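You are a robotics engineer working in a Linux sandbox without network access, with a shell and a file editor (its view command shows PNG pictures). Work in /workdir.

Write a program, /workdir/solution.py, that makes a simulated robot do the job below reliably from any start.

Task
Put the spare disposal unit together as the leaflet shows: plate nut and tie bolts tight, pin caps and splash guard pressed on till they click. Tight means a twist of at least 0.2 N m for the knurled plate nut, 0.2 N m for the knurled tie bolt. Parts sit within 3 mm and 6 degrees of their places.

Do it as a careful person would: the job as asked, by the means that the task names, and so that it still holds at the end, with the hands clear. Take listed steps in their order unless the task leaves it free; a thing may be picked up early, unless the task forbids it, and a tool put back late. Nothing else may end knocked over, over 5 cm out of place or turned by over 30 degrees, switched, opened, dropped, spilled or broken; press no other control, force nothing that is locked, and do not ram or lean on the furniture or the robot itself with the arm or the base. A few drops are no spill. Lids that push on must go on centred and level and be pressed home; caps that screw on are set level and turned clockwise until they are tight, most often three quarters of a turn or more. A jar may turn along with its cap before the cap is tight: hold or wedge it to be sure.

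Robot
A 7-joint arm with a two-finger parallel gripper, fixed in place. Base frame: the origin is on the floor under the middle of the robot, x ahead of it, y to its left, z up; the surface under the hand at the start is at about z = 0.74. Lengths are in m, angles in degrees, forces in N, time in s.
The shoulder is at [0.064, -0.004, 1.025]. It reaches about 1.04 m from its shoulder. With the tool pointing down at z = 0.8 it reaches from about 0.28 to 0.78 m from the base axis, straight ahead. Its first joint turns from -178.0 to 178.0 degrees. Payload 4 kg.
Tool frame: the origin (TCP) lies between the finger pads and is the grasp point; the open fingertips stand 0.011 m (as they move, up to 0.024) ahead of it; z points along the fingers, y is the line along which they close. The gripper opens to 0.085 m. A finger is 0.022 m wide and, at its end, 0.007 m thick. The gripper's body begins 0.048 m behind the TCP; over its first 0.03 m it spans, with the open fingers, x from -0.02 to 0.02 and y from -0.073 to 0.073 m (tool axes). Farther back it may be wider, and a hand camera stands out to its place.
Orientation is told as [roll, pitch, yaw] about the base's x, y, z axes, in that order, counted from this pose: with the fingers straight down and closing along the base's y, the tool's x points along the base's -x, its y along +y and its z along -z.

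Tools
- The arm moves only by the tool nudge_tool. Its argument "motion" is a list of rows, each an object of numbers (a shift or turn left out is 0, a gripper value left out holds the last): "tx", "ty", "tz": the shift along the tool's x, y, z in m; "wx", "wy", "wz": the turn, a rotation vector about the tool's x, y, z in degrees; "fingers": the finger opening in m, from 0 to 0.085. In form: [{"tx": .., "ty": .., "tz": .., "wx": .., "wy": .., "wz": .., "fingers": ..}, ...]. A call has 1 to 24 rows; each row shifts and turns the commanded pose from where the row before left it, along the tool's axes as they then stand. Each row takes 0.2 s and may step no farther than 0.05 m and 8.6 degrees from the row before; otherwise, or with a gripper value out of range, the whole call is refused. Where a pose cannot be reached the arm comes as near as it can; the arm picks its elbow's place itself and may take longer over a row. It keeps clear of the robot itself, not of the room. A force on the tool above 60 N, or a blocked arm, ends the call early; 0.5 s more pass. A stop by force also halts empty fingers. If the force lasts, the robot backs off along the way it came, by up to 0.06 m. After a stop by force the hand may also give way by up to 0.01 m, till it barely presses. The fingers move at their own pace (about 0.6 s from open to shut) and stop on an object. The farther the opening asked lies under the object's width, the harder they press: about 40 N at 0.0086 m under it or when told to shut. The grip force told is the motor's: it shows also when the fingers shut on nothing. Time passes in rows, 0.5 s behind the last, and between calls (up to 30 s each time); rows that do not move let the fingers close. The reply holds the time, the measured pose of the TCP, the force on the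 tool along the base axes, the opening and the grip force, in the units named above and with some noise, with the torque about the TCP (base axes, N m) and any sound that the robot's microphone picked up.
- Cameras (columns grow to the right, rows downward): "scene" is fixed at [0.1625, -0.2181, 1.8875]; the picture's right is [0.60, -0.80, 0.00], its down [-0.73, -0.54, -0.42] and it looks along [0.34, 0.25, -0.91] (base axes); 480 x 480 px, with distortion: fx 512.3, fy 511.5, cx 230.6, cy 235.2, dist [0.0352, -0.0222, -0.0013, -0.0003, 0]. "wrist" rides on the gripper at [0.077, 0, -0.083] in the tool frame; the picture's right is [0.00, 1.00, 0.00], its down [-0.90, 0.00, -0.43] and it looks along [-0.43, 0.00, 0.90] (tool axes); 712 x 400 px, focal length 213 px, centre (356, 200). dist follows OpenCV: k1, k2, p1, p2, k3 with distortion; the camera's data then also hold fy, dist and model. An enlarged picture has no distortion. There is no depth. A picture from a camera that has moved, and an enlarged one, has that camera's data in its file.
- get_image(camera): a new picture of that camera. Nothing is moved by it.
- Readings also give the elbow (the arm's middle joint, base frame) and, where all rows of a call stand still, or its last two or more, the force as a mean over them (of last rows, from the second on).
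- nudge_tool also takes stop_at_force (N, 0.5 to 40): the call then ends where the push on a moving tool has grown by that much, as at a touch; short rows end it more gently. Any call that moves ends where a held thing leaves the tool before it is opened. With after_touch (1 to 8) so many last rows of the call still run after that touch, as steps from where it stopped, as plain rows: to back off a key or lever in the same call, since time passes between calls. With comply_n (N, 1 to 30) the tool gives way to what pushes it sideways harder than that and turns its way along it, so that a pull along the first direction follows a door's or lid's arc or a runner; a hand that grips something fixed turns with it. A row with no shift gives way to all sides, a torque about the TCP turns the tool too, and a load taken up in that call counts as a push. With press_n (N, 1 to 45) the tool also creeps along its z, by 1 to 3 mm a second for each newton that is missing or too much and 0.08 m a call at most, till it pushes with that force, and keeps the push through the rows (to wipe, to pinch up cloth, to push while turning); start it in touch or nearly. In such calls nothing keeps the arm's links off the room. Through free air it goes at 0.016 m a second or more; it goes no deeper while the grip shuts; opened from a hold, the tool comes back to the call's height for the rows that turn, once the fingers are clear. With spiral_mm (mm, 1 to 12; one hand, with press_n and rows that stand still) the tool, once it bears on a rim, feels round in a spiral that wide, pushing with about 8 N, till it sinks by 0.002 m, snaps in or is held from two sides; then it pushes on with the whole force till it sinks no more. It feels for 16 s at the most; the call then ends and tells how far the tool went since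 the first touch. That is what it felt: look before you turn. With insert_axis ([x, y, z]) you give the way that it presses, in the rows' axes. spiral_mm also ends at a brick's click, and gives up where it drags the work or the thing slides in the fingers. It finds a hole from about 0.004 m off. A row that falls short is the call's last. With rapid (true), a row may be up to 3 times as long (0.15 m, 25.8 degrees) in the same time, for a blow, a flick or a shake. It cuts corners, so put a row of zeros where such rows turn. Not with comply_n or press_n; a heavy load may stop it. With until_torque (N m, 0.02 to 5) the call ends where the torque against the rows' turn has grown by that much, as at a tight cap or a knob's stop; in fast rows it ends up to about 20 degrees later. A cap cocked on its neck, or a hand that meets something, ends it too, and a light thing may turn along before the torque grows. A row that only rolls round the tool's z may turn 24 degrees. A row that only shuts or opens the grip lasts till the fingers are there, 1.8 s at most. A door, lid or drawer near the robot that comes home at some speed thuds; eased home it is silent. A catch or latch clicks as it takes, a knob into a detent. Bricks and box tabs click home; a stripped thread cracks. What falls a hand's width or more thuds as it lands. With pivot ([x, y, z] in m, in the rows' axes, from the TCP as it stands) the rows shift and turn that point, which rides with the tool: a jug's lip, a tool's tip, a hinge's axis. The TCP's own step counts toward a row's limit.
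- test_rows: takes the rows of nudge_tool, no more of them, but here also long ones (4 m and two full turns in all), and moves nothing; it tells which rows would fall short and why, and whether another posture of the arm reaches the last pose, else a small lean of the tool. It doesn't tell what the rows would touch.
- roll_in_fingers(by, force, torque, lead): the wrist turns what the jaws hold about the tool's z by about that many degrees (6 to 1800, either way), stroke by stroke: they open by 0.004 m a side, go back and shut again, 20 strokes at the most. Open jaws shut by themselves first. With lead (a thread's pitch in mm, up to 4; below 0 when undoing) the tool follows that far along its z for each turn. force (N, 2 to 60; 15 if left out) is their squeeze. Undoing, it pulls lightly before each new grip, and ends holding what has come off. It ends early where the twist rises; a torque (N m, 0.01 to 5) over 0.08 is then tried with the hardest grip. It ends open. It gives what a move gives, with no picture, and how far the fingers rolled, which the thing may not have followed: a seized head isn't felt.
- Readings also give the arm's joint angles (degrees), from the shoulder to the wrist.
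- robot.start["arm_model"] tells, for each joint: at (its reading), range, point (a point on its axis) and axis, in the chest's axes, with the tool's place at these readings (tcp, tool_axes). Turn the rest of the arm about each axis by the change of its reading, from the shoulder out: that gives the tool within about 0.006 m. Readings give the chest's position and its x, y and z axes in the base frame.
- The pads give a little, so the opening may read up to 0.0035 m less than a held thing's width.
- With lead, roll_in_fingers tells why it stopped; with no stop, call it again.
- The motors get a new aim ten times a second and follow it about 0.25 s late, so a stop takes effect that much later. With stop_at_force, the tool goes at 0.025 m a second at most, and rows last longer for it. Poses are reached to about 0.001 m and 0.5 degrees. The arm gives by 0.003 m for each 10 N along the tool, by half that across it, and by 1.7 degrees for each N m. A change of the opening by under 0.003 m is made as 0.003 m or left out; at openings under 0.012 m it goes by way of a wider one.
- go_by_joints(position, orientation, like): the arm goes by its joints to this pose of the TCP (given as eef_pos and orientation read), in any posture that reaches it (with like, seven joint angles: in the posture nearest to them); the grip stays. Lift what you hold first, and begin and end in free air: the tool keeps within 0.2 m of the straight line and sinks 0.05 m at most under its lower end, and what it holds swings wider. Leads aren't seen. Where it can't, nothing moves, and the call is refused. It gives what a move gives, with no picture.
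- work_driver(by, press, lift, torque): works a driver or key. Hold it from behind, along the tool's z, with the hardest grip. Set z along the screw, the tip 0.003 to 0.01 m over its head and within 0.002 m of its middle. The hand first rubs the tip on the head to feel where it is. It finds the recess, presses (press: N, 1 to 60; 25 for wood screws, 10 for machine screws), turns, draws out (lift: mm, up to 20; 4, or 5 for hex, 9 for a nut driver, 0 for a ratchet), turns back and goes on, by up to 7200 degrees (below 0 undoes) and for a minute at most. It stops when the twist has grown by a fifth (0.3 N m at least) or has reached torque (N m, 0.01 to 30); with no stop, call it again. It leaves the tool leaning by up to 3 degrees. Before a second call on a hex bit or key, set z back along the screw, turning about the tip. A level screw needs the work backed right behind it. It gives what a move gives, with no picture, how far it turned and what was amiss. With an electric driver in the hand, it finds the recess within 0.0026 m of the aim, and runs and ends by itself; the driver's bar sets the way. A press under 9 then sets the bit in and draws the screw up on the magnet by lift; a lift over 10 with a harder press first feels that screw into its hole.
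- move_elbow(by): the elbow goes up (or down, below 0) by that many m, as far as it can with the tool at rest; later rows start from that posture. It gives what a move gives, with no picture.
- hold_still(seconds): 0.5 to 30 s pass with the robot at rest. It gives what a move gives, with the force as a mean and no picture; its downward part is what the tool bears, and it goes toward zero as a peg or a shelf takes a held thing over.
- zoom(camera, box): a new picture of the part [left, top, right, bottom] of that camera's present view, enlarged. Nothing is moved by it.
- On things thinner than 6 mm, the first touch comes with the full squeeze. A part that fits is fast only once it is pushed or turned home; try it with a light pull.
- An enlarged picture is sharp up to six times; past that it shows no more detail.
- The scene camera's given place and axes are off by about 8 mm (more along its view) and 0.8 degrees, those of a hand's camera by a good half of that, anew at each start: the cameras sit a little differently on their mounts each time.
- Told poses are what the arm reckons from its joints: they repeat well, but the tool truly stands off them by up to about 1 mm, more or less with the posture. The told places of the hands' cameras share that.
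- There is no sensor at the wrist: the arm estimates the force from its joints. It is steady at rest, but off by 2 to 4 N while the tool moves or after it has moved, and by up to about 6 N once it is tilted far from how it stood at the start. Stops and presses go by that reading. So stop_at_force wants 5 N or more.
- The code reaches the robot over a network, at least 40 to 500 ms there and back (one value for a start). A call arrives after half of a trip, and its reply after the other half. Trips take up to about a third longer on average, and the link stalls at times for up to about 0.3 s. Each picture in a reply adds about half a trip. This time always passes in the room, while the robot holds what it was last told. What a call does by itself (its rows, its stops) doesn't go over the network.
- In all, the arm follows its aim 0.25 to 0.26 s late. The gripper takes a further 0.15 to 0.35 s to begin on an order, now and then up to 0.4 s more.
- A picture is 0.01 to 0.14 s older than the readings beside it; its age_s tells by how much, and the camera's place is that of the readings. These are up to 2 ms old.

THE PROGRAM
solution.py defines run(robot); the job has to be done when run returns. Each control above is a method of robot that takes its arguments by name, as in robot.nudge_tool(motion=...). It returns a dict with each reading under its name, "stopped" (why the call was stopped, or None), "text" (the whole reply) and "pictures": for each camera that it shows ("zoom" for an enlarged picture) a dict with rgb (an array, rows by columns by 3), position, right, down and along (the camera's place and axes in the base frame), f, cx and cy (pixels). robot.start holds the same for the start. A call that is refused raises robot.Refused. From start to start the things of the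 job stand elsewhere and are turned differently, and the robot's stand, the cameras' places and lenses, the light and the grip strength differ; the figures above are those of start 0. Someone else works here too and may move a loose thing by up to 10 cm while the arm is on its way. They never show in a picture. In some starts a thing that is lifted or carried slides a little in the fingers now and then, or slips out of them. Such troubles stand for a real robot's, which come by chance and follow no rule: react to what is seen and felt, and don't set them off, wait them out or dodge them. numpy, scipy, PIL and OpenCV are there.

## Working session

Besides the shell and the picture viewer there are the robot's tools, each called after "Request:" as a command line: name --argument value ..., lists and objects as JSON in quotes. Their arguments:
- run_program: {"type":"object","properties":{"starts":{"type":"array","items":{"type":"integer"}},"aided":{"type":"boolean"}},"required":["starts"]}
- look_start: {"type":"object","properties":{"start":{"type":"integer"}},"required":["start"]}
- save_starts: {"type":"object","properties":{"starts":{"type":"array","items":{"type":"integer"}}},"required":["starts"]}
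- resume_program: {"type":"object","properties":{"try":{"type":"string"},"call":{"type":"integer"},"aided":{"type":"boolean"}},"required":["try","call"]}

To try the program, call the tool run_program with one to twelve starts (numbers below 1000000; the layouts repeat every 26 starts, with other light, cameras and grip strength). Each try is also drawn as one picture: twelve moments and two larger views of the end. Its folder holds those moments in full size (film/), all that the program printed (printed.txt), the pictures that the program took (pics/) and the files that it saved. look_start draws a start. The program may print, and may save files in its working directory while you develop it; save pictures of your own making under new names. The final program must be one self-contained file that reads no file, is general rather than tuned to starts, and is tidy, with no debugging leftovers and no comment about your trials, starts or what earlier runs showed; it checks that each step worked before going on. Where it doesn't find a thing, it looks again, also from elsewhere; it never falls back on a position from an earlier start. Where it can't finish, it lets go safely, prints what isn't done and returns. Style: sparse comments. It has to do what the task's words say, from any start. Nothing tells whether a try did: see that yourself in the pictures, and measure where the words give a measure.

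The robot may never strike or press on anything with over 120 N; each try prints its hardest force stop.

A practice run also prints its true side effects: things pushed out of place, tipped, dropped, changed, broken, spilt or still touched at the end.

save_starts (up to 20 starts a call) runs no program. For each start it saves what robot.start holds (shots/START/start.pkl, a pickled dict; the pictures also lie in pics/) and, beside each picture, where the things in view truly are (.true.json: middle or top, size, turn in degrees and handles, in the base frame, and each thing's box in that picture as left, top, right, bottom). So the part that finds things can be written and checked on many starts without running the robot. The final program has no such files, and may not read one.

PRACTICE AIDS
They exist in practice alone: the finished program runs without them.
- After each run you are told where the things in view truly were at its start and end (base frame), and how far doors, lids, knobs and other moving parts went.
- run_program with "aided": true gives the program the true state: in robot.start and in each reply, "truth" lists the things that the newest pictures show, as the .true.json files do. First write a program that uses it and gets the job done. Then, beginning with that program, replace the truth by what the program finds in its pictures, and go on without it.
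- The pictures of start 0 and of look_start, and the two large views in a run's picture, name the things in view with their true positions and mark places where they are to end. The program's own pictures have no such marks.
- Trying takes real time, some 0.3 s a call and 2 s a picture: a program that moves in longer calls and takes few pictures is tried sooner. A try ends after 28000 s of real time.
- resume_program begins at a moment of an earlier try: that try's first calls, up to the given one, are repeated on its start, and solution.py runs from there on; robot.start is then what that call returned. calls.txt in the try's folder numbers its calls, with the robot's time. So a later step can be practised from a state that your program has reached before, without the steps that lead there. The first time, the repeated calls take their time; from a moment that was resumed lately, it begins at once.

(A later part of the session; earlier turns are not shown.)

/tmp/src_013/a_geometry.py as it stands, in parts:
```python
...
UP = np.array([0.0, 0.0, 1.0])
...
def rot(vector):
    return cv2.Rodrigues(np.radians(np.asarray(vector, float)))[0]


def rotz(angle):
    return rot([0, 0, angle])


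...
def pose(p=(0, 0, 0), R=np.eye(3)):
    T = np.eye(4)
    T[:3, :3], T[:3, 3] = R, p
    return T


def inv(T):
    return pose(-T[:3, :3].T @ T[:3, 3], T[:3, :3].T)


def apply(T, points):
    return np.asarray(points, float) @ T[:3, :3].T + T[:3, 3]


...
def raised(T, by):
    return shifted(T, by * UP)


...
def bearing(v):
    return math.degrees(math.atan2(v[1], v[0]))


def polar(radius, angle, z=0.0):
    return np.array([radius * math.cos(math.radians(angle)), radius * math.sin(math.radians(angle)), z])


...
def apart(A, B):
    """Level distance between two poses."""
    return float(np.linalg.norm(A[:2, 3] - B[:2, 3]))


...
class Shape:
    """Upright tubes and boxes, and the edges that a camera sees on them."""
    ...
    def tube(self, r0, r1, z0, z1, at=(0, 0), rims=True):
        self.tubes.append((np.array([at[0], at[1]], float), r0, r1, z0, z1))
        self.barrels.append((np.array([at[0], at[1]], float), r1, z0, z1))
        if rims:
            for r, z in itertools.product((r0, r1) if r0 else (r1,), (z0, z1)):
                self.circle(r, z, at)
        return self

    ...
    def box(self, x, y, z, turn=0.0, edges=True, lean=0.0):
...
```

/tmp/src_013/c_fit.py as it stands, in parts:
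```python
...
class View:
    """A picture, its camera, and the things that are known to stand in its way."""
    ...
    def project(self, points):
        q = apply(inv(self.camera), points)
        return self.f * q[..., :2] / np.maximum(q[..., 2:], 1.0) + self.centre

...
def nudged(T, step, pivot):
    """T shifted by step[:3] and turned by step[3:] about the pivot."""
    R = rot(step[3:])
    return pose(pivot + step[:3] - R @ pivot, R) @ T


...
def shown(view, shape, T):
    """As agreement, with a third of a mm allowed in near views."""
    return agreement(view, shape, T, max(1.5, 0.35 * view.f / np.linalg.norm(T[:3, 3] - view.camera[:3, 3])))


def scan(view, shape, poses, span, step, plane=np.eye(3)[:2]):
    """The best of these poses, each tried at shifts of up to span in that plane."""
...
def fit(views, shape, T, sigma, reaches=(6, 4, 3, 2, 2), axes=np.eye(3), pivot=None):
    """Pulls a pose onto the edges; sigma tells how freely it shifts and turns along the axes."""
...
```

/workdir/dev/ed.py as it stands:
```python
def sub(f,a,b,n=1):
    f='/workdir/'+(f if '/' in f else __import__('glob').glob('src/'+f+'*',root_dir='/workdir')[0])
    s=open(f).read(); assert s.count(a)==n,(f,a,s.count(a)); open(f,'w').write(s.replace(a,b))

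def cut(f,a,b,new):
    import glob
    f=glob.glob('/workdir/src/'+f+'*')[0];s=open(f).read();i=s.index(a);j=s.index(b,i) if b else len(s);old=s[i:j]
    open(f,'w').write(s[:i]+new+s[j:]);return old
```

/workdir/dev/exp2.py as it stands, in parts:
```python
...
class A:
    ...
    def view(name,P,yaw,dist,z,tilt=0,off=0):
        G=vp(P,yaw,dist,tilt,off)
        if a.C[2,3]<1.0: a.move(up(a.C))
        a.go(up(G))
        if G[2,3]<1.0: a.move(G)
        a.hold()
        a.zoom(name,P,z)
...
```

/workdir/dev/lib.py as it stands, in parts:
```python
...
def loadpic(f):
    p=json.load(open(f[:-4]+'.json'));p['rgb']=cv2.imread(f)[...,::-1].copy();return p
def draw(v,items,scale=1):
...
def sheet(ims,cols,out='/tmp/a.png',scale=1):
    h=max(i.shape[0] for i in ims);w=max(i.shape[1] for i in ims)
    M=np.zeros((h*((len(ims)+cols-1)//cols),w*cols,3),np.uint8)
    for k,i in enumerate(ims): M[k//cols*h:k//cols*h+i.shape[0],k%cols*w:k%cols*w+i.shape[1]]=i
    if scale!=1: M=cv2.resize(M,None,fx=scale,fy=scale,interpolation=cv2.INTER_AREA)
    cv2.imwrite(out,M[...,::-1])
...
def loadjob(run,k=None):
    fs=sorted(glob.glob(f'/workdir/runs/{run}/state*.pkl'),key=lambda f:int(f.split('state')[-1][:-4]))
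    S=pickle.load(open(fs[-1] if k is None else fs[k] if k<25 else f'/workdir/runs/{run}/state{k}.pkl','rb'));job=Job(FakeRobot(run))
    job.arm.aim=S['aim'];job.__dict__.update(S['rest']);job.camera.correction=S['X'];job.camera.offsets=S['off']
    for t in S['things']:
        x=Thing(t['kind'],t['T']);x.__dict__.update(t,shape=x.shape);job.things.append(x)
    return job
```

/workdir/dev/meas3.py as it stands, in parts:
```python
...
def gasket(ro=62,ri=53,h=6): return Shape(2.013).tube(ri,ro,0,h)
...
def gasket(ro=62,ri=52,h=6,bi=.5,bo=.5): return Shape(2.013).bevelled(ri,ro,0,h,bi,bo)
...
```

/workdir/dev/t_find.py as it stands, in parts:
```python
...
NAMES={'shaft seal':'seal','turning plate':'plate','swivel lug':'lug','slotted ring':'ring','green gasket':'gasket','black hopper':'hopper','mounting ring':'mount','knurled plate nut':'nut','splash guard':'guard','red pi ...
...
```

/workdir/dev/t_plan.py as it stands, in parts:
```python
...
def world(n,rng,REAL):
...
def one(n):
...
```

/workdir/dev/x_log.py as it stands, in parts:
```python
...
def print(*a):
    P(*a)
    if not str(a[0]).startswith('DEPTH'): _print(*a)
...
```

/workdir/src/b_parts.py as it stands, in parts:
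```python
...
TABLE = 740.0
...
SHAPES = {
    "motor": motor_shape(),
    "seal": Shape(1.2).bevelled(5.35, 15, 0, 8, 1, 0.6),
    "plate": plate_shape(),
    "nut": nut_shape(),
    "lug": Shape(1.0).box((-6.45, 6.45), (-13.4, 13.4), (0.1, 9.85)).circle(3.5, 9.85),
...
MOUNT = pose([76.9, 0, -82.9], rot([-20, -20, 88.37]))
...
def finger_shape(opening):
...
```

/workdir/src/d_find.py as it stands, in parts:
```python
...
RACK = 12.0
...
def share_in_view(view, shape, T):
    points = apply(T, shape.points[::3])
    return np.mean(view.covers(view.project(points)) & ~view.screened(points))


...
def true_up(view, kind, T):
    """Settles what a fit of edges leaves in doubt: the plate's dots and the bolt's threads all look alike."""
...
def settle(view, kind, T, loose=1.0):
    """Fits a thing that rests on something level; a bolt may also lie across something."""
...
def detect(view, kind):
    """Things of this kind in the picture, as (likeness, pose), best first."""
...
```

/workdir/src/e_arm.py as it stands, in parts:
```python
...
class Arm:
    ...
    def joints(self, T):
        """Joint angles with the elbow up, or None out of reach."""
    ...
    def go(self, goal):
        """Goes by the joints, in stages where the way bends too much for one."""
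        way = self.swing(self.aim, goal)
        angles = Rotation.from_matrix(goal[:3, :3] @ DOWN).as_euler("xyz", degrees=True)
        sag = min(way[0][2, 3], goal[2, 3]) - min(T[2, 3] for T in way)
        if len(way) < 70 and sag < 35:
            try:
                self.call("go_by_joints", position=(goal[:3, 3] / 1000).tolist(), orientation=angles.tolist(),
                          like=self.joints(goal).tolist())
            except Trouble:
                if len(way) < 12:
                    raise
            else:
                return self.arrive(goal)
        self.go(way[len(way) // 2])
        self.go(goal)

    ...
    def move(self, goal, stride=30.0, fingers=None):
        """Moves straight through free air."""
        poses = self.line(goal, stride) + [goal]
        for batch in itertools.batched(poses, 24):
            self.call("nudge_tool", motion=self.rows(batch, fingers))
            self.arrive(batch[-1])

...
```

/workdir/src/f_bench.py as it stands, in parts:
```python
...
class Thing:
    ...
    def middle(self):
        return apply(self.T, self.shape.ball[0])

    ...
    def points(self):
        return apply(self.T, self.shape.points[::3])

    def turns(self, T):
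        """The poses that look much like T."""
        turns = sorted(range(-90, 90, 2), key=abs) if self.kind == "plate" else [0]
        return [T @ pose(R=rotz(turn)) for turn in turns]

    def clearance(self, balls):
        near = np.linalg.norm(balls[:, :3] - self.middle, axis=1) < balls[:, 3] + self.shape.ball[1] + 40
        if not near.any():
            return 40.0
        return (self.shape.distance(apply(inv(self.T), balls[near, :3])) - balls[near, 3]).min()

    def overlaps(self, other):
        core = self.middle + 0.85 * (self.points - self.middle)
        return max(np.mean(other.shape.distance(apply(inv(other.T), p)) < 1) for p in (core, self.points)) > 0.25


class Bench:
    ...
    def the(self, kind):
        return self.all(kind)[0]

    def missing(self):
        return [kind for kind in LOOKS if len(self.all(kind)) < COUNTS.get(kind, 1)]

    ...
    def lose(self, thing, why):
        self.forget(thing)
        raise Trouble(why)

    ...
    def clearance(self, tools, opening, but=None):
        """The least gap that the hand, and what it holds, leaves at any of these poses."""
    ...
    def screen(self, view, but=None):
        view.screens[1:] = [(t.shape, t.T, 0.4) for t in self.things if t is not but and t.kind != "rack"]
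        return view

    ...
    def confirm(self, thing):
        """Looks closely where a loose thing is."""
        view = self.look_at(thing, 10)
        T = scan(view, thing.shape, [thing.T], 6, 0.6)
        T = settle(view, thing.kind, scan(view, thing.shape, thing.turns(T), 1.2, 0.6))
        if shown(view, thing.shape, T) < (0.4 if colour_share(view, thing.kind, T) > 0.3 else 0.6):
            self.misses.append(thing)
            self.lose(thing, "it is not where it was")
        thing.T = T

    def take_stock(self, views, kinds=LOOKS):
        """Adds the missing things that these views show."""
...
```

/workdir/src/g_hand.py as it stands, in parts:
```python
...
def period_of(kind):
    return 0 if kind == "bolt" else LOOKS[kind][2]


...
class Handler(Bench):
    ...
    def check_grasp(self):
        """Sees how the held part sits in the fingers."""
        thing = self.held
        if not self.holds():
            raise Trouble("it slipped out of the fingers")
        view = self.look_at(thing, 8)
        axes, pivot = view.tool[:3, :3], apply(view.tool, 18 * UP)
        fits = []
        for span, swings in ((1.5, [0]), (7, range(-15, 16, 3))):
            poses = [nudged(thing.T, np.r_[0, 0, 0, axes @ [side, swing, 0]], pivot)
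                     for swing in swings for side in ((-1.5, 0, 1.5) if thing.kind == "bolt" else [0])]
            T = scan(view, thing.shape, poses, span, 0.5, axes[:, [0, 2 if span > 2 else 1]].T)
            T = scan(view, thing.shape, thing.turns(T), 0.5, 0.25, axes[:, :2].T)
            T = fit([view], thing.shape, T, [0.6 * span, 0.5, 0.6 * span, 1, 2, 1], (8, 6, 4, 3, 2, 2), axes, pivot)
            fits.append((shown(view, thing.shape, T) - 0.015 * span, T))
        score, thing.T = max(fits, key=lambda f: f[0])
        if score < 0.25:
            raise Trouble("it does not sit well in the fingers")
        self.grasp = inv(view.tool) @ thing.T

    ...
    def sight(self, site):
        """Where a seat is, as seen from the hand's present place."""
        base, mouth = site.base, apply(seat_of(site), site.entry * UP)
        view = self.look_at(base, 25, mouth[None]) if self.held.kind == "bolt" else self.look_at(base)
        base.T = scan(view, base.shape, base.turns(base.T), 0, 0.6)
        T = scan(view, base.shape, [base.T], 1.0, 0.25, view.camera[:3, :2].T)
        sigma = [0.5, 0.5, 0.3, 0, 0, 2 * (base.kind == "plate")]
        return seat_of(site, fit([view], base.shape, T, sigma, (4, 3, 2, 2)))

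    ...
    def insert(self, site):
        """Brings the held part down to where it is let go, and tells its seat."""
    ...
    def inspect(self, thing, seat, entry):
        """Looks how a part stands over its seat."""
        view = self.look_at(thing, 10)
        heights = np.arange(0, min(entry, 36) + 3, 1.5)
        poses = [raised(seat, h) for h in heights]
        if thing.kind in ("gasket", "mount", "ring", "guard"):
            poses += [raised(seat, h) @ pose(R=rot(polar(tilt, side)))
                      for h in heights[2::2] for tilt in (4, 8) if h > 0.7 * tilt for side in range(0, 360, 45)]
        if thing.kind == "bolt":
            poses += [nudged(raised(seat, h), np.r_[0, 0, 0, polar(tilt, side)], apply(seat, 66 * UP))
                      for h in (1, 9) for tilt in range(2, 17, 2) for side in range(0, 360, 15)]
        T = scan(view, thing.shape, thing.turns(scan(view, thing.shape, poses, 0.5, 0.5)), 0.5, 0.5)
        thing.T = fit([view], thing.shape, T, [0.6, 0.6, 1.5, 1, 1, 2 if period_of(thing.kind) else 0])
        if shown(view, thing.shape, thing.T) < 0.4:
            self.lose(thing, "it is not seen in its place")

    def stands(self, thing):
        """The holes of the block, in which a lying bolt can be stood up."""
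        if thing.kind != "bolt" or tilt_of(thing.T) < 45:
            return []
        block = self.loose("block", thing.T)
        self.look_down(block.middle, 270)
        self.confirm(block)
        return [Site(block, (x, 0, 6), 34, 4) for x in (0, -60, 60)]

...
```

```bash
cd /workdir && cat dev/x_log.py dev/lib.py dev/t_plan.py dev/sh.sh dev/build.sh dev/ed.py dev/tr.sh
```

```text
# ================= development logging (not part of the final program)
import pickle,time,sys,traceback,os
np.set_printoptions(precision=2,suppress=True,linewidth=200)
_out=open('out.txt','w');_n=[0];_truth=[[]];_t0=time.time()
_print=print
def P(*a): _print(*a,file=_out,flush=True)
def print(*a):
    P(*a)
    if not str(a[0]).startswith('DEPTH'): _print(*a)
def fmt(T): return f"{np.round(T[:3,3],2)} tilt {tilt_of(T):.1f} yaw {bearing(T[:,0]):.1f}"
class Spy:
    def __init__(s,r): s.r=r;s.start=r.start;s.Refused=r.Refused
    def __getattr__(s,name):
        def f(**a):
            try: r=getattr(s.r,name)(**a)
            except s.r.Refused as e: P('   REFUSED',name,e);raise
            _n[0]+=1
            if r.get('truth'): _truth[0]=r['truth']
            if name not in('zoom','get_image'):
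                m=a.pop('motion',None);a=a if name!='go_by_joints' else {}
                o=(f"{len(m)} rows"+(f" f={m[0]['fingers']*1000:.1f}" if 'fingers' in m[0] else '') if m else name)
                extra=[l for l in r['text'].split('\n') if l.split(':')[0] not in('clock','eef_pos','orientation','force','torque','grip_width','gripper_force','joint angles','elbow','chest position','chest axes','mean force','truth',"joints allow a turn about the tool's z of") and l.strip()]
                P(f"   #{_n[0]} t={r['clock']:.0f} {o} {a or ''} -> {np.round(1000*np.array(r['eef_pos']),1)} F{r['force']} w={r['grip_width']*1000:.1f}/{r['gripper_force']:.0f} j3={r['joint angles'][2]:.0f} j7={r['joint angles'][6]:.0f}",'| '.join(extra).replace(": the force on the tool changed by as much as was asked; the commanded pose now lies on the row's line, as far along as the tool got",' (force)')[:400],'STOP' if r['stopped'] else '',r.get('heard') or '')
            return r
        return f
def _draw(v,sh,T):
    im=v.rgb.copy();Pn,uv,n=v.outline(sh,T)
    if len(Pn):
        d,w=v.match(uv,n,3)
        for p,ok in zip(uv,(abs(d)<1.5)&(w>.4)):
            cv2.circle(im,tuple(int(x) for x in np.round(p*8)),8,(0,255,0) if ok else (255,0,255),-1,cv2.LINE_AA,3)
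    return im
def _err(kind,shape,R):
    if kind not in PARTS: return ''
    Q=apply(R,shape.points);m=apply(R,(shape.points.min(0)+shape.points.max(0))/2)
    E=[m-1000*np.array(t['centre']) for t in _truth[0] if PARTS[kind].name in t['name']]
    return f"err={np.round(min(E,key=np.linalg.norm),1)}" if E else ''
_fit=fit;_fits=[]
def fit(views,shape,T,*a,**k):
    R=_fit(views,shape,T,*a,**k)
    st=[f.name for f in traceback.extract_stack()]
    if 'take_stock' not in st and 'calibrate' not in st and 'detect' not in st:
        kind=next((k for k,s in SHAPES.items() if s is shape),'?');v=views[-1]
        who=[s for s in st if s not in('fit','settle','wrapped','<listcomp>','<genexpr>','<lambda>')][-1]
        ag=agreement(v,shape,R,max(1.5,0.35*v.f/np.linalg.norm(R[:3,3]-v.camera[:3,3])))
        A=v.tool[:3,:3]
        P(f" fit#{_n[0]} {who} {kind} {fmt(R)} d={R[:3,3]-T[:3,3]} tool d={(R[:3,3]-T[:3,3])@A} r={rotvec(R[:3,:3]@T[:3,:3].T)@A} ag={ag:.2f} n={len(v.outline(shape,R)[0])}",_err(kind,shape,R))
        im=_draw(v,shape,R);cv2.putText(im,f"{_n[0]} {who} {kind} {ag:.2f}",(5,20),0,.7,(255,255,0),2)
        cv2.imwrite(f"f{_n[0]:03d}_{kind}{'b'*bool(_fits and _fits[-1]['n']==_n[0])}.jpg",im[...,::-1])
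        if _fits and _fits[-1]['n']==_n[0]: return R
        _fits.append(dict(png=cv2.imencode('.png',v.rgb)[1],n=_n[0],who=who,kind=kind,T0=T,T=R,camera=v.camera,tool=v.tool,f=v.f,centre=v.centre,screens=[(next((k for k,s in SHAPES.items() if s is x[0]),'fingers'),x[1]) for x in v.screens],opening=_job[0].arm.opening,truth=_truth[0]))
    return R
_job=[None]
def _wrap(cls,name,after=None):
    if not hasattr(cls,name): return
    f=getattr(cls,name)
    def wrapped(self,*a,**k):
        _job[0]=self;t=time.time()
        if not after: P(f"== {name}",*[getattr(x,'kind',x) for x in a if isinstance(x,(str,Thing,int,float))],f'(call {_n[0]}, real {time.time()-_t0:.0f})')
        try: r=f(self,*a,**k)
        except Trouble as e: P(' TROUBLE in',name,e);raise
        if after: after(self,r,time.time()-t,*a)
        return r
    wrapped.__name__=name;setattr(cls,name,wrapped)
def _plan(self,r,t,thing,*a):
    if thing not in self.things: return
    if r is None: return P(f' plan {thing.kind} None {t:.1f}s')
    a,b=thing.T@inv(r.grasp),r.seat@inv(r.grasp)
    P(f' plan {thing.kind} {fmt(thing.T)} pick lean {180-tilt_of(a):.0f} q={self.arm.joints(a).round()} place lean {180-tilt_of(b):.0f} q={np.round(self.arm.joints(b) if self.arm.joints(b) is not None else 0)} {t:.1f}s')
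def _stock(self,r,t,*a):
    new=[x for x in self.things if not hasattr(x,'told')]
    for x in new: x.told=1
    P(f' stock {t:.1f}s',*[f"{x.kind}{np.round(x.middle).astype(int)}" for x in new],'missing',self.missing())
_wrap(Job,'plan',_plan);_wrap(Bench,'take_stock',_stock)
_wrap(Bench,'calibrate',lambda s,r,t,*a:P(' calib',s.camera.correction[:3,3],rotvec(s.camera.correction[:3,:3]),fmt(s.the('motor').T)))
for _m in('install','tighten','search','set_down','regrasp','press','recover'): _wrap(Job,_m)
STEPS[:]=[(getattr(Job,a.__name__),k,p) for a,k,p in STEPS]
_inst=Job.carry_out;_step=[0]
def _lag(name):
    f=getattr(Arm,name)
    def g(self,goal,*a,**k):
        r=f(self,goal,*a,**k)
        if traceback.extract_stack()[-2].name=='insert': P('    lag',name,self.tool[:3,3]-goal[:3,3],rotvec(self.tool[:3,:3]@goal[:3,:3].T))
        return r
    setattr(Arm,name,g)
_lag('move');_lag('lower')
def _state(job): return dict(things=[dict(t.__dict__,shape=None) for t in job.things],X=job.camera.correction,off=job.camera.offsets,aim=job.arm.aim,step=_step[0],n=_n[0],rest={k:v for k,v in job.__dict__.items() if k not in('arm','camera','scene','things','held','target')})
def _install(self,*a,**k):
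    pickle.dump(_state(self),open(f'state{_n[0]}.pkl','wb'))
    if _step[0]>=LAST: raise SystemExit
    r=_inst(self,*a,**k);_step[0]+=1
    P(' truth',[(np.round(1000*np.array(t['centre'])).tolist(),t.get('turn_deg',t.get('yaw'))) for t in _truth[0] if PARTS[a[1]].name in t['name']])
    return r
Job.carry_out=_install
RESUME=None;LAST=99
_run=run
def run(robot):
    spy=Spy(robot)
    if RESUME:
        d=os.path.dirname(RESUME);S=pickle.load(open(RESUME,'rb'));now=robot.start
        spy.start=dict(pickle.load(open(d+'/start.pkl','rb')));_n[0]=S['n'];_step[0]=S['step']
        def survey(job):
            job.arm.call('hold_still',seconds=0.5);job.arm.aim=S['aim'];job.__dict__.update(S['rest']);job.camera.correction=S['X'];job.camera.offsets=S['off']
            for t in S['things']:
                x=Thing(t['kind'],t['T']);x.__dict__.update(t,shape=x.shape);job.things.append(x)
        Job.survey=survey;del STEPS[:S['step']]
    pickle.dump(dict(spy.start),open('start.pkl','wb'))
    try: _run(spy)
    except SystemExit: pass
    except Exception: P(traceback.format_exc());_print(traceback.format_exc()[-100:])
    pickle.dump(_fits,open('fits.pkl','wb'))
    P('END real',time.time()-_t0,'cpu',time.process_time())
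import glob,json,sys,pickle,os
for _f in sorted(glob.glob('/workdir/src/*.py')): exec(compile(open(_f).read(),_f,'exec'))
np.set_printoptions(precision=2,suppress=True,linewidth=170)
def loadpic(f):
    p=json.load(open(f[:-4]+'.json'));p['rgb']=cv2.imread(f)[...,::-1].copy();return p
def draw(v,items,scale=1):
    im=cv2.resize(v.rgb,None,fx=scale,fy=scale,interpolation=cv2.INTER_CUBIC)
    for sh,T in items:
        P,uv,n=v.outline(sh,T)
        if not len(P): continue
        d,w=v.match(uv,n,3)
        for p,ok in zip(uv,(abs(d)<1.5)&(w>.4)):
            cv2.circle(im,tuple(int(x) for x in np.round(((p+.5)*scale-.5)*8)),9,(0,255,0) if ok else (255,0,255),-1,cv2.LINE_AA,3)
    return im
def sheet(ims,cols,out='/tmp/a.png',scale=1):
    h=max(i.shape[0] for i in ims);w=max(i.shape[1] for i in ims)
    M=np.zeros((h*((len(ims)+cols-1)//cols),w*cols,3),np.uint8)
    for k,i in enumerate(ims): M[k//cols*h:k//cols*h+i.shape[0],k%cols*w:k%cols*w+i.shape[1]]=i
    if scale!=1: M=cv2.resize(M,None,fx=scale,fy=scale,interpolation=cv2.INTER_AREA)
    cv2.imwrite(out,M[...,::-1])
def loadfits(run):
    out=[]
    for d in sorted(glob.glob('/workdir/runs/'+run)):
        if os.path.exists(d+'/fits.pkl'):
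            for f in pickle.load(open(d+'/fits.pkl','rb')): f['run']=d.split('/')[-1];out.append(f)
    return out
def fitview(f):
    C=f['camera']
    rgb=cv2.imdecode(f['png'],1) if 'png' in f else cv2.imread(f"/workdir/runs/{f['run']}/pics/{f['n']-f.get('off',0):03d}_zoom.png")[...,::-1].copy()
    return View(dict(rgb=rgb,f=f['f'],cx=f['centre'][0]+.5,cy=f['centre'][1]+.5,position=C[:3,3]/1000,right=C[:3,0],down=C[:3,1],along=C[:3,2]),tool=f['tool'],
      screens=[(finger_shape(f['opening']),T,.6) if k=='fingers' else (SHAPES[k],T,.4) for k,T in f['screens']])
class FakeRobot:
    class Refused(Exception): pass
    def __init__(s,run): s.start=pickle.load(open(f'/workdir/runs/{run}/start.pkl','rb'))
def loadjob(run,k=None):
    fs=sorted(glob.glob(f'/workdir/runs/{run}/state*.pkl'),key=lambda f:int(f.split('state')[-1][:-4]))
    S=pickle.load(open(fs[-1] if k is None else fs[k] if k<25 else f'/workdir/runs/{run}/state{k}.pkl','rb'));job=Job(FakeRobot(run))
    job.arm.aim=S['aim'];job.__dict__.update(S['rest']);job.camera.correction=S['X'];job.camera.offsets=S['off']
    for t in S['things']:
        x=Thing(t['kind'],t['T']);x.__dict__.update(t,shape=x.shape);job.things.append(x)
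    return job
"""Dry run of the job on a kinematic stand-in, with perfect sight."""
import lib
from lib import *
import time,traceback
from t_find import NAMES
lib.fit=lambda v,s,T,*a,**k:T; lib.scan=lambda v,s,P,*a,**k:P[0]; lib.shown=lambda *a:1.; lib.likeness=lib.colour_share=lambda *a:2.
class V:
    def __init__(s,T): s.tool=s.camera=T;s.screens=[0]
class Fake(FakeRobot):
    def __init__(s):
        super().__init__('012_start0');s.a=Arm(s);s.T=s.a.tool;s.w=85.;s.n=0;s.q=s.start['joint angles'];s.worst=99
    def rep(s,**k):
        s.n+=1;q=s.a.joints(s.T);s.q=s.q if q is None else q.tolist();s.worst=min(s.worst,s.a.room(s.T))
        return dict({'eef_pos':s.T[:3,3]/1000,'orientation':Rotation.from_matrix(s.T[:3,:3]@DOWN).as_euler('xyz',degrees=True),'grip_width':s.w/1000,'gripper_force':30,'joint angles':s.q,'stopped':None,'heard':'snap','force':[0,0,0]},**k)
    def nudge_tool(s,motion,**k):
        assert 1<=len(motion)<=24
        for r in motion:
            s.T=s.T@pose([1000*r[x] for x in('tx','ty','tz')],rot([r[x] for x in('wx','wy','wz')]));s.w=1000*r.get('fingers',s.w/1000)
            if 'fingers' in r and traceback.extract_stack()[-4].name=='pick': s.w=sys._getframe(3).f_locals['width']
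        return s.rep()
    def hold_still(s,**k): return s.rep()
    def go_by_joints(s,position,orientation,like):
        s.T=pose(1000*np.array(position),Rotation.from_euler('xyz',orientation,degrees=True).as_matrix()@DOWN);return s.rep()
    def roll_in_fingers(s,**k): return s.rep(stopped='the twist rose')
def world(n,rng,REAL):
    L=[]
    for f in glob.glob(f'/workdir/shots/{n}/pics/*.true.json'):
        j=json.load(open(f));L+=[t for t in (j if isinstance(j,list) else j['things']) if not any(t['centre']==u['centre'] for u in L)]
    by=lambda k:[t for t in L if NAMES.get(t['name'])==k]
    if n in(3,14,18): x,y,a={3:(625,0,-90),14:(398,405,-45),18:(336,548,-45)}[n];M=pose([x,y,TABLE],rotz(a))
    elif by('motor'): t=by('motor')[0];M=pose([1000*t['centre'][0],1000*t['centre'][1],TABLE],rotz(t['yaw']))@pose([-5,14,0])
    elif by('block'): t=by('block')[0];M=pose([1000*t['centre'][0],1000*t['centre'][1],TABLE],rotz(t['yaw']))@pose([-200,145,0])
    else: return None
    W=[Thing('motor',M),Thing('block',pose([*(1000*np.array(by('block')[0]['centre'][:2])),TABLE],rotz(by('block')[0]['yaw'])) if by('block') else M@pose([200,-145,0])),Thing('leaflet',M@pose([-275,170,0]))]
    real=pickle.load(open('/workdir/dev/bolts.pkl','rb')).get(n) if REAL else None
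    if real: W+=[Thing('bolt',T) for T in real]
    for k in PARTS:
        for t in by(k) if not(real and k=='bolt') else ():
            c=1000*np.array(t['centre'][:2])
            if k=='gasket': W+=[Thing('rack',pose([*c,TABLE])),Thing(k,pose([*c,TABLE+12]))];continue
            for i in range(30):
                a=rng.uniform(0,360) if k=='bolt' else t['yaw']
                T=rest(k,c+(polar(37,a)[:2] if k=='bolt' else polar(15,a+90)[:2] if k=='hopper' else 0),a,TILTS[k][0]);x=Thing(k,T)
                if min(o.clearance(np.c_[x.points,0*x.points[:,0]]) for o in W)>3: break
            W.append(x)
    for k in sorted(PARTS,key=lambda k:-SHAPES[k].ball[1]):
        while sum(t.kind==k for t in W)<COUNTS.get(k,1):
            x=Thing(k,rest(k,apply(M,[rng.uniform(-430,430),rng.uniform(-190,130),0])[:2],rng.uniform(0,360),TILTS[k][0]))
            if min(o.clearance(np.array([[*x.middle,x.shape.ball[1]]])) for o in W)>10 and np.linalg.norm(x.middle[:2])<850: W.append(x)
    return W
def one(n):
    W=world(n%20,np.random.default_rng(n),n<20)
    if W is None: return f'{n} no data'
    r=Fake();job=Job(r);job.things=W;job.camera.look=lambda *a,**k:V(r.T);log=[]
    feet=np.vstack([t.points[t.points[:,2]<TABLE+30,:2] for t in W]);job.table=cv2.convexHull(feet.astype(np.float32));job.area=cv2.convexHull(np.vstack([feet,job.arm.shoulder[:2]]).astype(np.float32))
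    lib.print=lambda *a:None;sd=job.set_down
    job.set_down=lambda R:(log.append('detour:'+job.held.kind),sd(R))
    ins=job.carry;job.carry=lambda s,e:(job.held.kind=='bolt' and log.append(f'{s.base.kind[0]}{180-tilt_of(e@inv(job.grasp)):.0f}/{job.clearance([e@inv(job.grasp)],33,job.held):.0f}'),ins(s,e))[1]
    def search(*a): raise Trouble('search')
    job.search=search;t0=time.time()
    for a,k,p in STEPS:
        t=time.time()
        try: a(job,k,p)
        except Trouble as e: log.append(f'FAIL {a.__name__} {k} {e} @{traceback.extract_tb(e.__traceback__)[-2].name} {np.round(job.lost.get(k,0))}');break
        if time.time()-t>3: log.append(f'{k}:{time.time()-t:.0f}s')
    return f'{n} calls {r.n} room {r.worst:.0f} cpu {time.time()-t0:.0f} '+' '.join(log)
if __name__=='__main__':
    from multiprocessing import Pool
    cv2.setNumThreads(1)
    for r in Pool(2).imap(one,eval(sys.argv[1])): print(r,flush=True)
#!/bin/sh
# sh.sh run from to : compact log between call numbers
python - "$@" <<'P'
import sys,re
a=sys.argv[1:];n=0;print('>>',a[0])
for l in open(f'/workdir/runs/{a[0]}/out.txt'):
    m=re.match(r' +(?:fit)?#(\d+)',l);n=int(m[1]) if m else n
    if int(a[1])<=n<=int(a[2]) and not l.startswith('    lag') and (len(a)<4 or re.search(a[3],l)):
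        l=re.sub(r" d=.*? ag=",' ag=',l);l=re.sub(r"\{'stop_at_force': (\d+)\}",r'sf\1',l);l=re.sub(r" t=\d+| n=\d+| j3=\S+ j7=\S+|\{.*?\}| rows|_by_joints|_in_fingers| ->",'',l)
        print(re.sub(r' +',' ',l.strip()).replace('[ ','[')[:170])
P
#!/bin/sh
# build.sh            -> final program;  build.sh dev ['RESUME=..;LAST=..'] -> with logging
cd /workdir; cat src/*.py > solution.py
if [ "$1" = dev ]; then cat dev/x_log.py >> solution.py; echo "$2" >> solution.py; fi
python -c "compile(open('/workdir/solution.py').read(),'s','exec')"
def sub(f,a,b,n=1):
    f='/workdir/'+(f if '/' in f else __import__('glob').glob('src/'+f+'*',root_dir='/workdir')[0])
    s=open(f).read(); assert s.count(a)==n,(f,a,s.count(a)); open(f,'w').write(s.replace(a,b))

def cut(f,a,b,new):
    import glob
    f=glob.glob('/workdir/src/'+f+'*')[0];s=open(f).read();i=s.index(a);j=s.index(b,i) if b else len(s);old=s[i:j]
    open(f,'w').write(s[:i]+new+s[j:]);return old
#!/bin/sh
# tr.sh run [lines before] [max troubles] [skip]
python - "$@" <<'P'
import sys,re
a=sys.argv[1:];L=open(f'/workdir/runs/{a[0]}/out.txt').read().split('\n');b=int(a[1]) if len(a)>1 else 5;m=int(a[2]) if len(a)>2 else 2;k=int(a[3]) if len(a)>3 else 0
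I=[i for i,l in enumerate(L) if ('TROUBLE' in l or 'REFUSED' in l or 'Traceback' in l) and 'TROUBLE' not in L[i-1] and 'REFUSED' not in L[i-1]]
print('>>',a[0],len(I),'troubles');last=-1
for i in I[k:k+m]:
    for l in L[max(last+1,i-b):i+1]:
        l=re.sub(r" tool d=.*? r=",' r=',l);l=re.sub(r"\{'stop_at_force': (\d+)\}",r'sf\1',l);print(re.sub(r' +',' ',l)[:200])
    last=i;print('--')
P
```

```bash
cd /workdir/dev && cat > /tmp/e1.py <<'EOF'
import sys; sys.path.insert(0,'/workdir/dev')
from ed import sub,cut
sub('e_','''        """Goes by the joints, in stages where the way bends too much for one."""
''','''        """Goes by the joints, in stages where the way bends too much for one."""
        if self.joints(goal) is None:
            return self.move(goal)
''')
sub('e_','''                if len(way) < 12:
                    raise
''','''                if len(way) < 12:
                    return self.move(goal)
''')
cut('f_','    def turns(self, T):','    def clearance(self, balls):','')
sub('f_','''        T = scan(view, thing.shape, [thing.T], 6, 0.6)
        T = settle(view, thing.kind, scan(view, thing.shape, thing.turns(T), 1.2, 0.6))
''','''        T = settle(view, thing.kind, scan(view, thing.shape, [thing.T], 6, 0.6))
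        T = settle(view, thing.kind, true_up(view, thing.kind, T))
''')
sub('g_','''            T = scan(view, thing.shape, thing.turns(T), 0.5, 0.25, axes[:, :2].T)
            T = fit([view], thing.shape, T, [0.6 * span, 0.5, 0.6 * span, 1, 2, 1], (8, 6, 4, 3, 2, 2), axes, pivot)
''','''            T = true_up(view, thing.kind, scan(view, thing.shape, [T], 0.5, 0.25, axes[:, :2].T))
            T = fit([view], thing.shape, T, [0.6 * span, 0.5, 0.6 * span, 1, 2, 1], (8, 6, 4, 3, 2, 2), axes, pivot)
''')
sub('g_','''        base.T = scan(view, base.shape, base.turns(base.T), 0, 0.6)
        T = scan(view, base.shape, [base.T], 1.0, 0.25, view.camera[:3, :2].T)
''','''        if base.kind == "plate":
            base.T = pose(base.T[:3, 3], true_up(view, base.kind, base.T)[:3, :3])
        T = scan(view, base.shape, [base.T], 1.0, 0.25, view.camera[:3, :2].T)
''')
cut('g_','        heights = np.arange(0, min(entry, 36) + 3, 1.5)','    def stands(self, thing):','''        heights = np.arange(0, min(entry, 36) + 3, 1.5)
        square, askew = [raised(seat, h) for h in heights], []
        if thing.kind in ("gasket", "mount", "ring", "guard"):
            askew = [raised(seat, h) @ pose(R=rot(polar(tilt, side)))
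                     for h in heights[2::2] for tilt in (4, 8) if h > 0.7 * tilt for side in range(0, 360, 45)]
        if thing.kind == "bolt":
            askew = [nudged(raised(seat, h), np.r_[0, 0, 0, polar(tilt, side)], apply(seat, 66 * UP))
                     for h in (1, 9) for tilt in range(2, 17, 2) for side in range(0, 360, 15)]
        fits = []
        for poses in filter(None, (square, askew)):
            T = true_up(view, thing.kind, scan(view, thing.shape, poses, 0.5, 0.5))
            T = fit([view], thing.shape, T, [0.6, 0.6, 1.5, 1, 1, 2 if period_of(thing.kind) else 0])
            fits.append((shown(view, thing.shape, T) - 0.05 * (poses is askew), T))
        score, thing.T = max(fits, key=lambda f: f[0])
        if score < 0.4:
            self.lose(thing, "it is not seen in its place")

''')
EOF
python /tmp/e1.py && sed -i 's/^lib.fit=lambda/lib.true_up=lambda v,k,T:T; lib.fit=lambda/' t_plan.py && cat t_find.py && ls ../runs | tail -20; ls ../runs/014_start12 | head -30
```

```text
from lib import *
import time
NAMES={'shaft seal':'seal','turning plate':'plate','swivel lug':'lug','slotted ring':'ring','green gasket':'gasket','black hopper':'hopper','mounting ring':'mount','knurled plate nut':'nut','splash guard':'guard','red pin cap':'cap','knurled tie bolt':'bolt','disposal unit motor':'motor','bolt block':'block'}
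def one(d):
    log,mid,truth=pickle.load(open(d+'/log.pkl','rb'))
    V=[View(p) for t,p in log if t=='survey'];out=[d[-10:]]
    for kind in (sys.argv[2].split(',') if len(sys.argv)>2 else LOOKS):
        t0=time.time()
        F=[f for v in V for f in detect(v,kind)]
        tr=[np.array(t['centre'])*1000 for t in truth if NAMES.get(t['name'])==kind]
        mid=lambda T:apply(T,[0,0,44]) if kind=='bolt' else T[:3,3]
        if not tr: tr=[mid(max(F,key=lambda f:f[0])[1])]
        tol=28 if kind in('motor','hopper') else 13
        g=[max([s for s,T in F if np.linalg.norm((mid(T)-c)[:2])<tol],default=0) for c in tr]
        b=max([s for s,T in F if all(np.linalg.norm((mid(T)-c)[:2])>=tol for c in tr)],default=0)
        out.append(f"{kind} {min(g):.2f}/{b:.2f}{'!!' if min(g)<1.05 or b>min(g)-.1 else ''}")
    return ' '.join(out)
if __name__=='__main__':
    from multiprocessing import Pool
    cv2.setNumThreads(1)
    for r in Pool(2).imap(one,sorted(glob.glob('/workdir/runs/'+sys.argv[1]))): print(r,flush=True)
010_start0
011_start0
011_start4
011_start7
012_start0
012_start4
012_start7
013_start12
013_start18
013_start19
013_start2
013_start7
013_start9
014_start0
014_start12
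014_start18
014_start19
014_start2
014_start9
015_start18
calls.txt
f039_seal.jpg
f052_seal.jpg
f061_seal.jpg
f061_sealb.jpg
f063_seal.jpg
f063_sealb.jpg
f064_motor.jpg
f070_seal.jpg
f074_plate.jpg
f082_plate.jpg
f082_plateb.jpg
f084_plate.jpg
f084_plateb.jpg
f085_motor.jpg
f090_plate.jpg
f094_nut.jpg
f102_nut.jpg
f102_nutb.jpg
f104_nut.jpg
f104_nutb.jpg
f105_motor.jpg
f110_nut.jpg
f120_nut.jpg
f124_lug.jpg
f132_lug.jpg
f132_lugb.jpg
f134_lug.jpg
f134_lugb.jpg
f135_plate.jpg
```

```bash
cd /workdir/dev && cat > /tmp/e2.py <<'EOF'
import sys; sys.path.insert(0,'/workdir/dev')
from ed import sub,cut
sub('b_','''def leaflet_shape():''','''def rack_shape():
    s = Shape(3.0)
    for side in (0, 180):
        s.box((-75, 75), (26, 34), (0, 12), side).box((62, 72), (-26, 26), (0, 4), side, edges=False)
    return s


def leaflet_shape():''')
sub('b_','''"rack": Shape(5.0).tube(0, 80, 0, 12),''','''"rack": rack_shape(),''')
EOF
python /tmp/e2.py; cat > /tmp/t.py <<'EOF'
import sys; sys.path.insert(0,'/workdir/dev')
from lib import *
import time
ims=[]
for run in ['014_start0','014_start2','014_start9','014_start12','014_start18','014_start19','012_start4','012_start7']:
    job=loadjob(run,0)
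    V=[]
    for f in sorted(glob.glob(f'/workdir/runs/{run}/pics/*_zoom.png'))[:7]:
        p=loadpic(f);p['position']=np.array(p['position'])+np.median(job.camera.offsets,axis=0)
        v=View(p,job.camera.correction);v.screens=[(finger_shape(85),v.told@inv(MOUNT),.6)];V.append(v)
    g=job.the('gasket');sh=SHAPES['rack'];job.things=[t for t in job.things if t.kind!='rack']
    P0=pose([*g.T[:2,3],TABLE])
    out=[]
    for v in V:
        job.screen(v)
        if share_in_view(v,sh,P0)>.5:
            T=scan(v,sh,[P0@pose(R=rotz(a)) for a in range(0,180,2)],2,2)
            T=fit([v],sh,T,[4,4,.5,0,0,5]);out.append((shown(v,sh,T),v,T))
    print(run,[(round(s,2),round(bearing(T[:,0]),1),(T[:3,3]-P0[:3,3]).round(1)) for s,v,T in out])
    s,v,T=max(out,key=lambda o:o[0]);c=v.project(T[:3,3]).astype(int)*2
    im=draw(v,[(sh,T)],2);im=np.pad(im,((200,200),(200,200),(0,0)));ims.append(im[c[1]+20:c[1]+380,c[0]+20:c[0]+380])
sheet(ims,4)
EOF
python /tmp/t.py
```

```text
014_start0 [(0.88, 80.3, array([ 0. ,  0.1, -0.1])), (0.94, 80.3, array([ 0.3,  0.7, -0.1]))]
014_start2 [(0.89, 90.3, array([ 0.1, -0. , -0.1]))]
014_start9 [(0.91, 119.8, array([ 0. , -0.2, -0. ]))]
014_start12 [(0.91, 98.6, array([ 0.6,  0.3, -0. ])), (0.92, 98.4, array([ 0.3, -0.3,  0.1]))]Traceback (most recent call last):
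  File "/tmp/t.py", line 6, in <module>
    job=loadjob(run,0)
  File "/workdir/dev/lib.py", line 37, in loadjob
    S=pickle.load(open(fs[-1] if k is None else fs[k] if k<25 else f'/workdir/runs/{run}/state{k}.pkl','rb'));job=Job(FakeRobot(run))
                                                ~~^^^
IndexError: list index out of range
```

View /tmp/a.png

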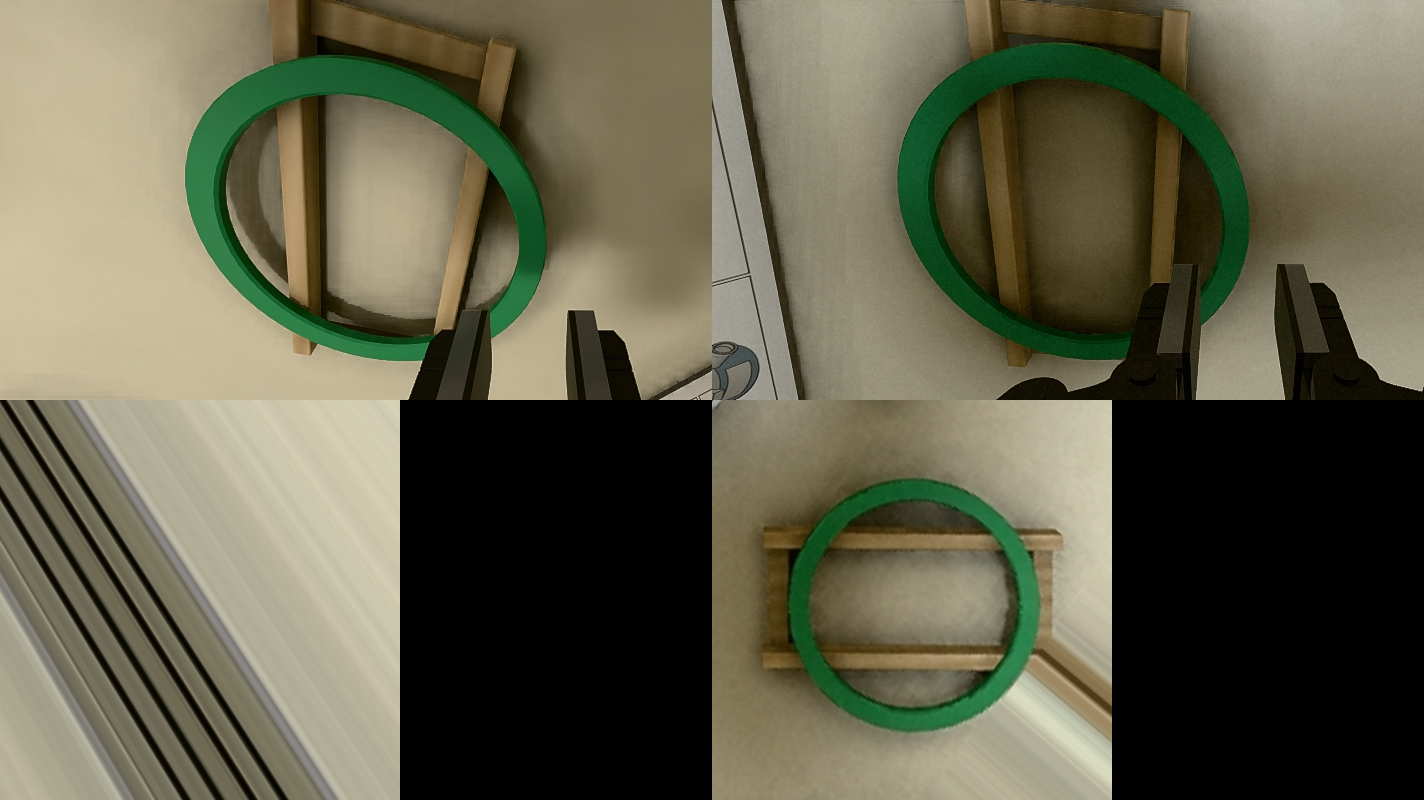

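```bash
cd /workdir/dev && cat > /tmp/e3.py <<'EOF'
import sys; sys.path.insert(0,'/workdir/dev')
from ed import sub,cut
sub('d_','''    "mount": ("steel", 9, 0, 0.4), "plate": ("steel", 4, 180, 0.5), "bolt": ("brass", 12, 360, 0.56),
    "nut": ("brass", 14, 0, 0.35), "seal": ("orange", 7, 0, 0.5), "cap": ("red", 8, 0, 0.45),
    "lug": ("steel", 10, 180, 0.5),
''','''    "rack": ("wood", 12, 180, 0.55), "mount": ("steel", 9, 0, 0.4), "plate": ("steel", 4, 180, 0.5),
    "bolt": ("brass", 12, 360, 0.56), "nut": ("brass", 14, 0, 0.35), "seal": ("orange", 7, 0, 0.5),
    "cap": ("red", 8, 0, 0.45), "lug": ("steel", 10, 180, 0.5),
''')
sub('d_','''    for turn in {"lug": range(0, period, 12), "block": range(0, period, 4)}.get(kind, [0]):''','''    for turn in range(0, period, 12 if kind == "lug" else 4) if kind in OBLONG else [0]:''')
sub('d_','''if kind in ("lug", "block") else''','''if kind in OBLONG else''')
sub('d_','''BOLT_HEAD = np''','''OBLONG = ("lug", "block", "rack")
BOLT_HEAD = np''')
sub('f_',''' if t is not but and t.kind != "rack"]''',''' if t is not but]''')
sub('f_','''                if kind in self.missing() and not any(thing.overlaps(t) for t in self.things if t.kind != "rack"):
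                    self.things.append(thing)
                    if kind == "gasket" and T[2, 3] > TABLE + RACK / 2:
                        self.things = [t for t in self.things if t.kind != "rack"]
                        self.things.append(Thing("rack", pose([*T[:2, 3], TABLE])))
''','''                if kind in self.missing() and not any(thing.overlaps(t) for t in self.things):
                    self.things.append(thing)
''')
sub('f_','''for t in self.things if t.kind != "rack"])''','''for t in self.things])''')
sub('g_','''        self.lose(thing, "it lies where the hand cannot take it")''','''        self.misses.append(thing)
        self.lose(thing, "it lies where the hand cannot take it")''')
EOF
python /tmp/e3.py; sed -i "s/Thing('rack',pose(\[\*c,TABLE\]))/Thing('rack',pose([*c,TABLE],rotz(rng.uniform(0,180))))/" t_plan.py
cat > t_stock.py <<'EOF'
from lib import *
import time
from t_find import NAMES
NAMES['ring rest']='rack'
def one(run):
    try: job=loadjob(run,0)
    except Exception: return run+' -'
    V=[]
    for f in sorted(glob.glob(f'/workdir/runs/{run}/pics/*_zoom.png'))[:7]:
        p=loadpic(f);p['position']=np.array(p['position'])+np.median(job.camera.offsets,axis=0)
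        v=View(p,job.camera.correction);v.screens=[(finger_shape(85),v.told@inv(MOUNT),.6)];V.append(v)
    old=job.things;job.things=[t for t in old if t.kind in('motor','leaflet')];t0=time.time();job.take_stock(V)
    out=[f'{run} {time.time()-t0:.0f}s missing {job.missing()}']
    for t in job.things:
        if not any(o.kind==t.kind and apart(o.T,t.T)<4 for o in old): out.append(f'new {t.kind} {t.middle.round()}')
    for t in old:
        if not any(o.kind==t.kind and apart(o.T,t.T)<4 for o in job.things): out.append(f'gone {t.kind} {t.middle.round()}')
    return ' '.join(out)
if __name__=='__main__':
    from multiprocessing import Pool
    cv2.setNumThreads(1)
    for r in Pool(2).imap(one,[d.split('/')[-1] for d in sorted(glob.glob('/workdir/runs/'+sys.argv[1]))]): print(r,flush=True)
EOF
python t_stock.py '01[234]*'
```

```text
012_start0 59s missing []
012_start4 57s missing []
012_start7 58s missing ['bolt', 'seal'] new block [ 414. -653.  760.] new rack [319. 338. 746.] gone rack [651. 287. 746.] gone block [ 414. -647.  756.] gone bolt [796. 480. 748.]
013_start12 61s missing []
013_start18 -
013_start19 -
013_start2 66s missing [] new rack [ 439. -507.  746.] gone rack [760. 441. 746.]
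013_start7 63s missing [] new rack [318. 393. 746.] gone rack [651. 287. 746.]
013_start9 66s missing [] new bolt [ 457. -390.  748.] gone bolt [ 459. -391.  748.]
014_start0 67s missing []
014_start12 67s missing [] new bolt [748. -41. 748.] gone bolt [588. 359. 748.]
014_start18 -
014_start19 -
014_start2 65s missing [] new rack [ 440. -531.  746.] gone rack [760. 441. 746.]
014_start9 65s missing [] new bolt [ 457. -390.  749.] gone bolt [ 460. -390.  748.]
```

```bash
cd /workdir/dev && cat > /tmp/e4.py <<'EOF'
import sys; sys.path.insert(0,'/workdir/dev')
from ed import sub,cut
sub('d_','''    "rack": ("wood", 12, 180, 0.55), "mount": ("steel", 9, 0, 0.4), "plate": ("steel", 4, 180, 0.5),
    "bolt": ("brass", 12, 360, 0.56), "nut": ("brass", 14, 0, 0.35), "seal": ("orange", 7, 0, 0.5),
    "cap": ("red", 8, 0, 0.45), "lug": ("steel", 10, 180, 0.5),
''','''    "mount": ("steel", 9, 0, 0.4), "plate": ("steel", 4, 180, 0.5), "bolt": ("brass", 12, 360, 0.56),
    "nut": ("brass", 14, 0, 0.35), "seal": ("orange", 7, 0, 0.5), "cap": ("red", 8, 0, 0.45),
    "lug": ("steel", 10, 180, 0.5),
''')
sub('d_','''    for turn in range(0, period, 12 if kind == "lug" else 4) if kind in OBLONG else [0]:''','''    for turn in {"lug": range(0, period, 12), "block": range(0, period, 4)}.get(kind, [0]):''')
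sub('d_','''if kind in OBLONG else''','''if kind in ("lug", "block") else''')
sub('d_','''OBLONG = ("lug", "block", "rack")
''','')
sub('d_','''def find_leaflet(''','''def find_rack(view, gasket):
    """The pose of the rack on which the gasket lies."""
    return scan(view, SHAPES["rack"], [pose([*gasket[:2, 3], TABLE], rotz(turn)) for turn in range(0, 180, 2)], 2, 2)


def find_leaflet(''')
sub('f_','''            found = [f for view in views for f in detect(self.screen(view), kind) if f[0] >= 1]
            for _, T in sorted''','''            found = [(*f, view) for view in views for f in detect(self.screen(view), kind) if f[0] >= 1]
            for _, T, view in sorted''')
sub('f_','''                    self.things.append(thing)

    def sweep''','''                    self.things.append(thing)
                    if kind == "gasket" and T[2, 3] > TABLE + RACK / 2:
                        self.things = [t for t in self.things if t.kind != "rack"]
                        self.things.append(Thing("rack", find_rack(self.screen(view), T)))

    def sweep''')
EOF
python /tmp/e4.py; python t_stock.py '014_start[12]*'; python t_plan.py 'range(0,7)'; ./build.sh dev
```

```text
014_start12 59s missing [] new bolt [748. -41. 748.] gone bolt [588. 359. 748.]
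014_start18 -
014_start19 -
014_start2 56s missing []
0 calls 296 room 2 cpu 12 ring:3s h60/6 h60/3 h60/6
1 calls 300 room 0 cpu 13 h60/3 h60/8 h40/13
2 calls 338 room 0 cpu 15 detour:bolt h50/4 bolt:4s h50/4 detour:bolt h60/4
3 calls 335 room 0 cpu 16 detour:bolt h60/6 bolt:3s b60/12 h0/8 h60/3
4 calls 316 room 1 cpu 14 h50/4 h50/4 detour:bolt h60/4 bolt:3s
5 calls 336 room 1 cpu 18 detour:bolt h50/4 bolt:3s detour:bolt h60/3 bolt:3s h50/4
6 calls 207 room 1 cpu 18 detour:bolt h60/4 bolt:4s FAIL install bolt it lies where the hand cannot take it @regrasp [388. -95. 748.]
```

```bash
cd /workdir/dev && cat > /tmp/t.py <<'EOF'
import sys; sys.path.insert(0,'/workdir/dev')
from t_plan import *
W=world(6,np.random.default_rng(6),True)
print(list(pickle.load(open('/workdir/dev/bolts.pkl','rb'))))
b=min((t for t in W if t.kind=='bolt'),key=lambda t:np.linalg.norm(t.middle-[388,-95,748]))
print(apply(b.T,BOLT_HEAD),b.T[:3,3])
for t in W: print(t.kind,t.middle.round(),round(t.clearance(np.c_[b.points,0*b.points[:,0]]),1))
EOF
python /tmp/t.py
```

```text
[0, 1, 12, 14, 18, 19, 2, 3, 5, 8, 4, 7, 9]
[372.43 -61.44 753.08] [ 406.45 -134.75  742.59]
motor [532. 116. 802.] 40.0
block [425. -94. 760.] -3.0
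leaflet [762. 426. 870.] 40.0
seal [484. 254. 744.] 40.0
plate [445. 375. 751.] 40.0
nut [685. 218. 750.] 40.0
lug [425. 527. 745.] 40.0
lug [364. 440. 745.] 40.0
cap [631. 510. 746.] 40.0
cap [536. 209. 746.] 40.0
ring [517. 517. 758.] 40.0
rack [627. 334. 746.] 40.0
gasket [627. 334. 755.] 40.0
hopper [ 603. -151.  783.] 40.0
bolt [ 429. -232.  748.] 40.0
bolt [388. -95. 748.] -0.0
bolt [431.  63. 748.] 40.0
mount [ 448. -353.  744.] 40.0
guard [ 719. -328.  748.] 40.0
```

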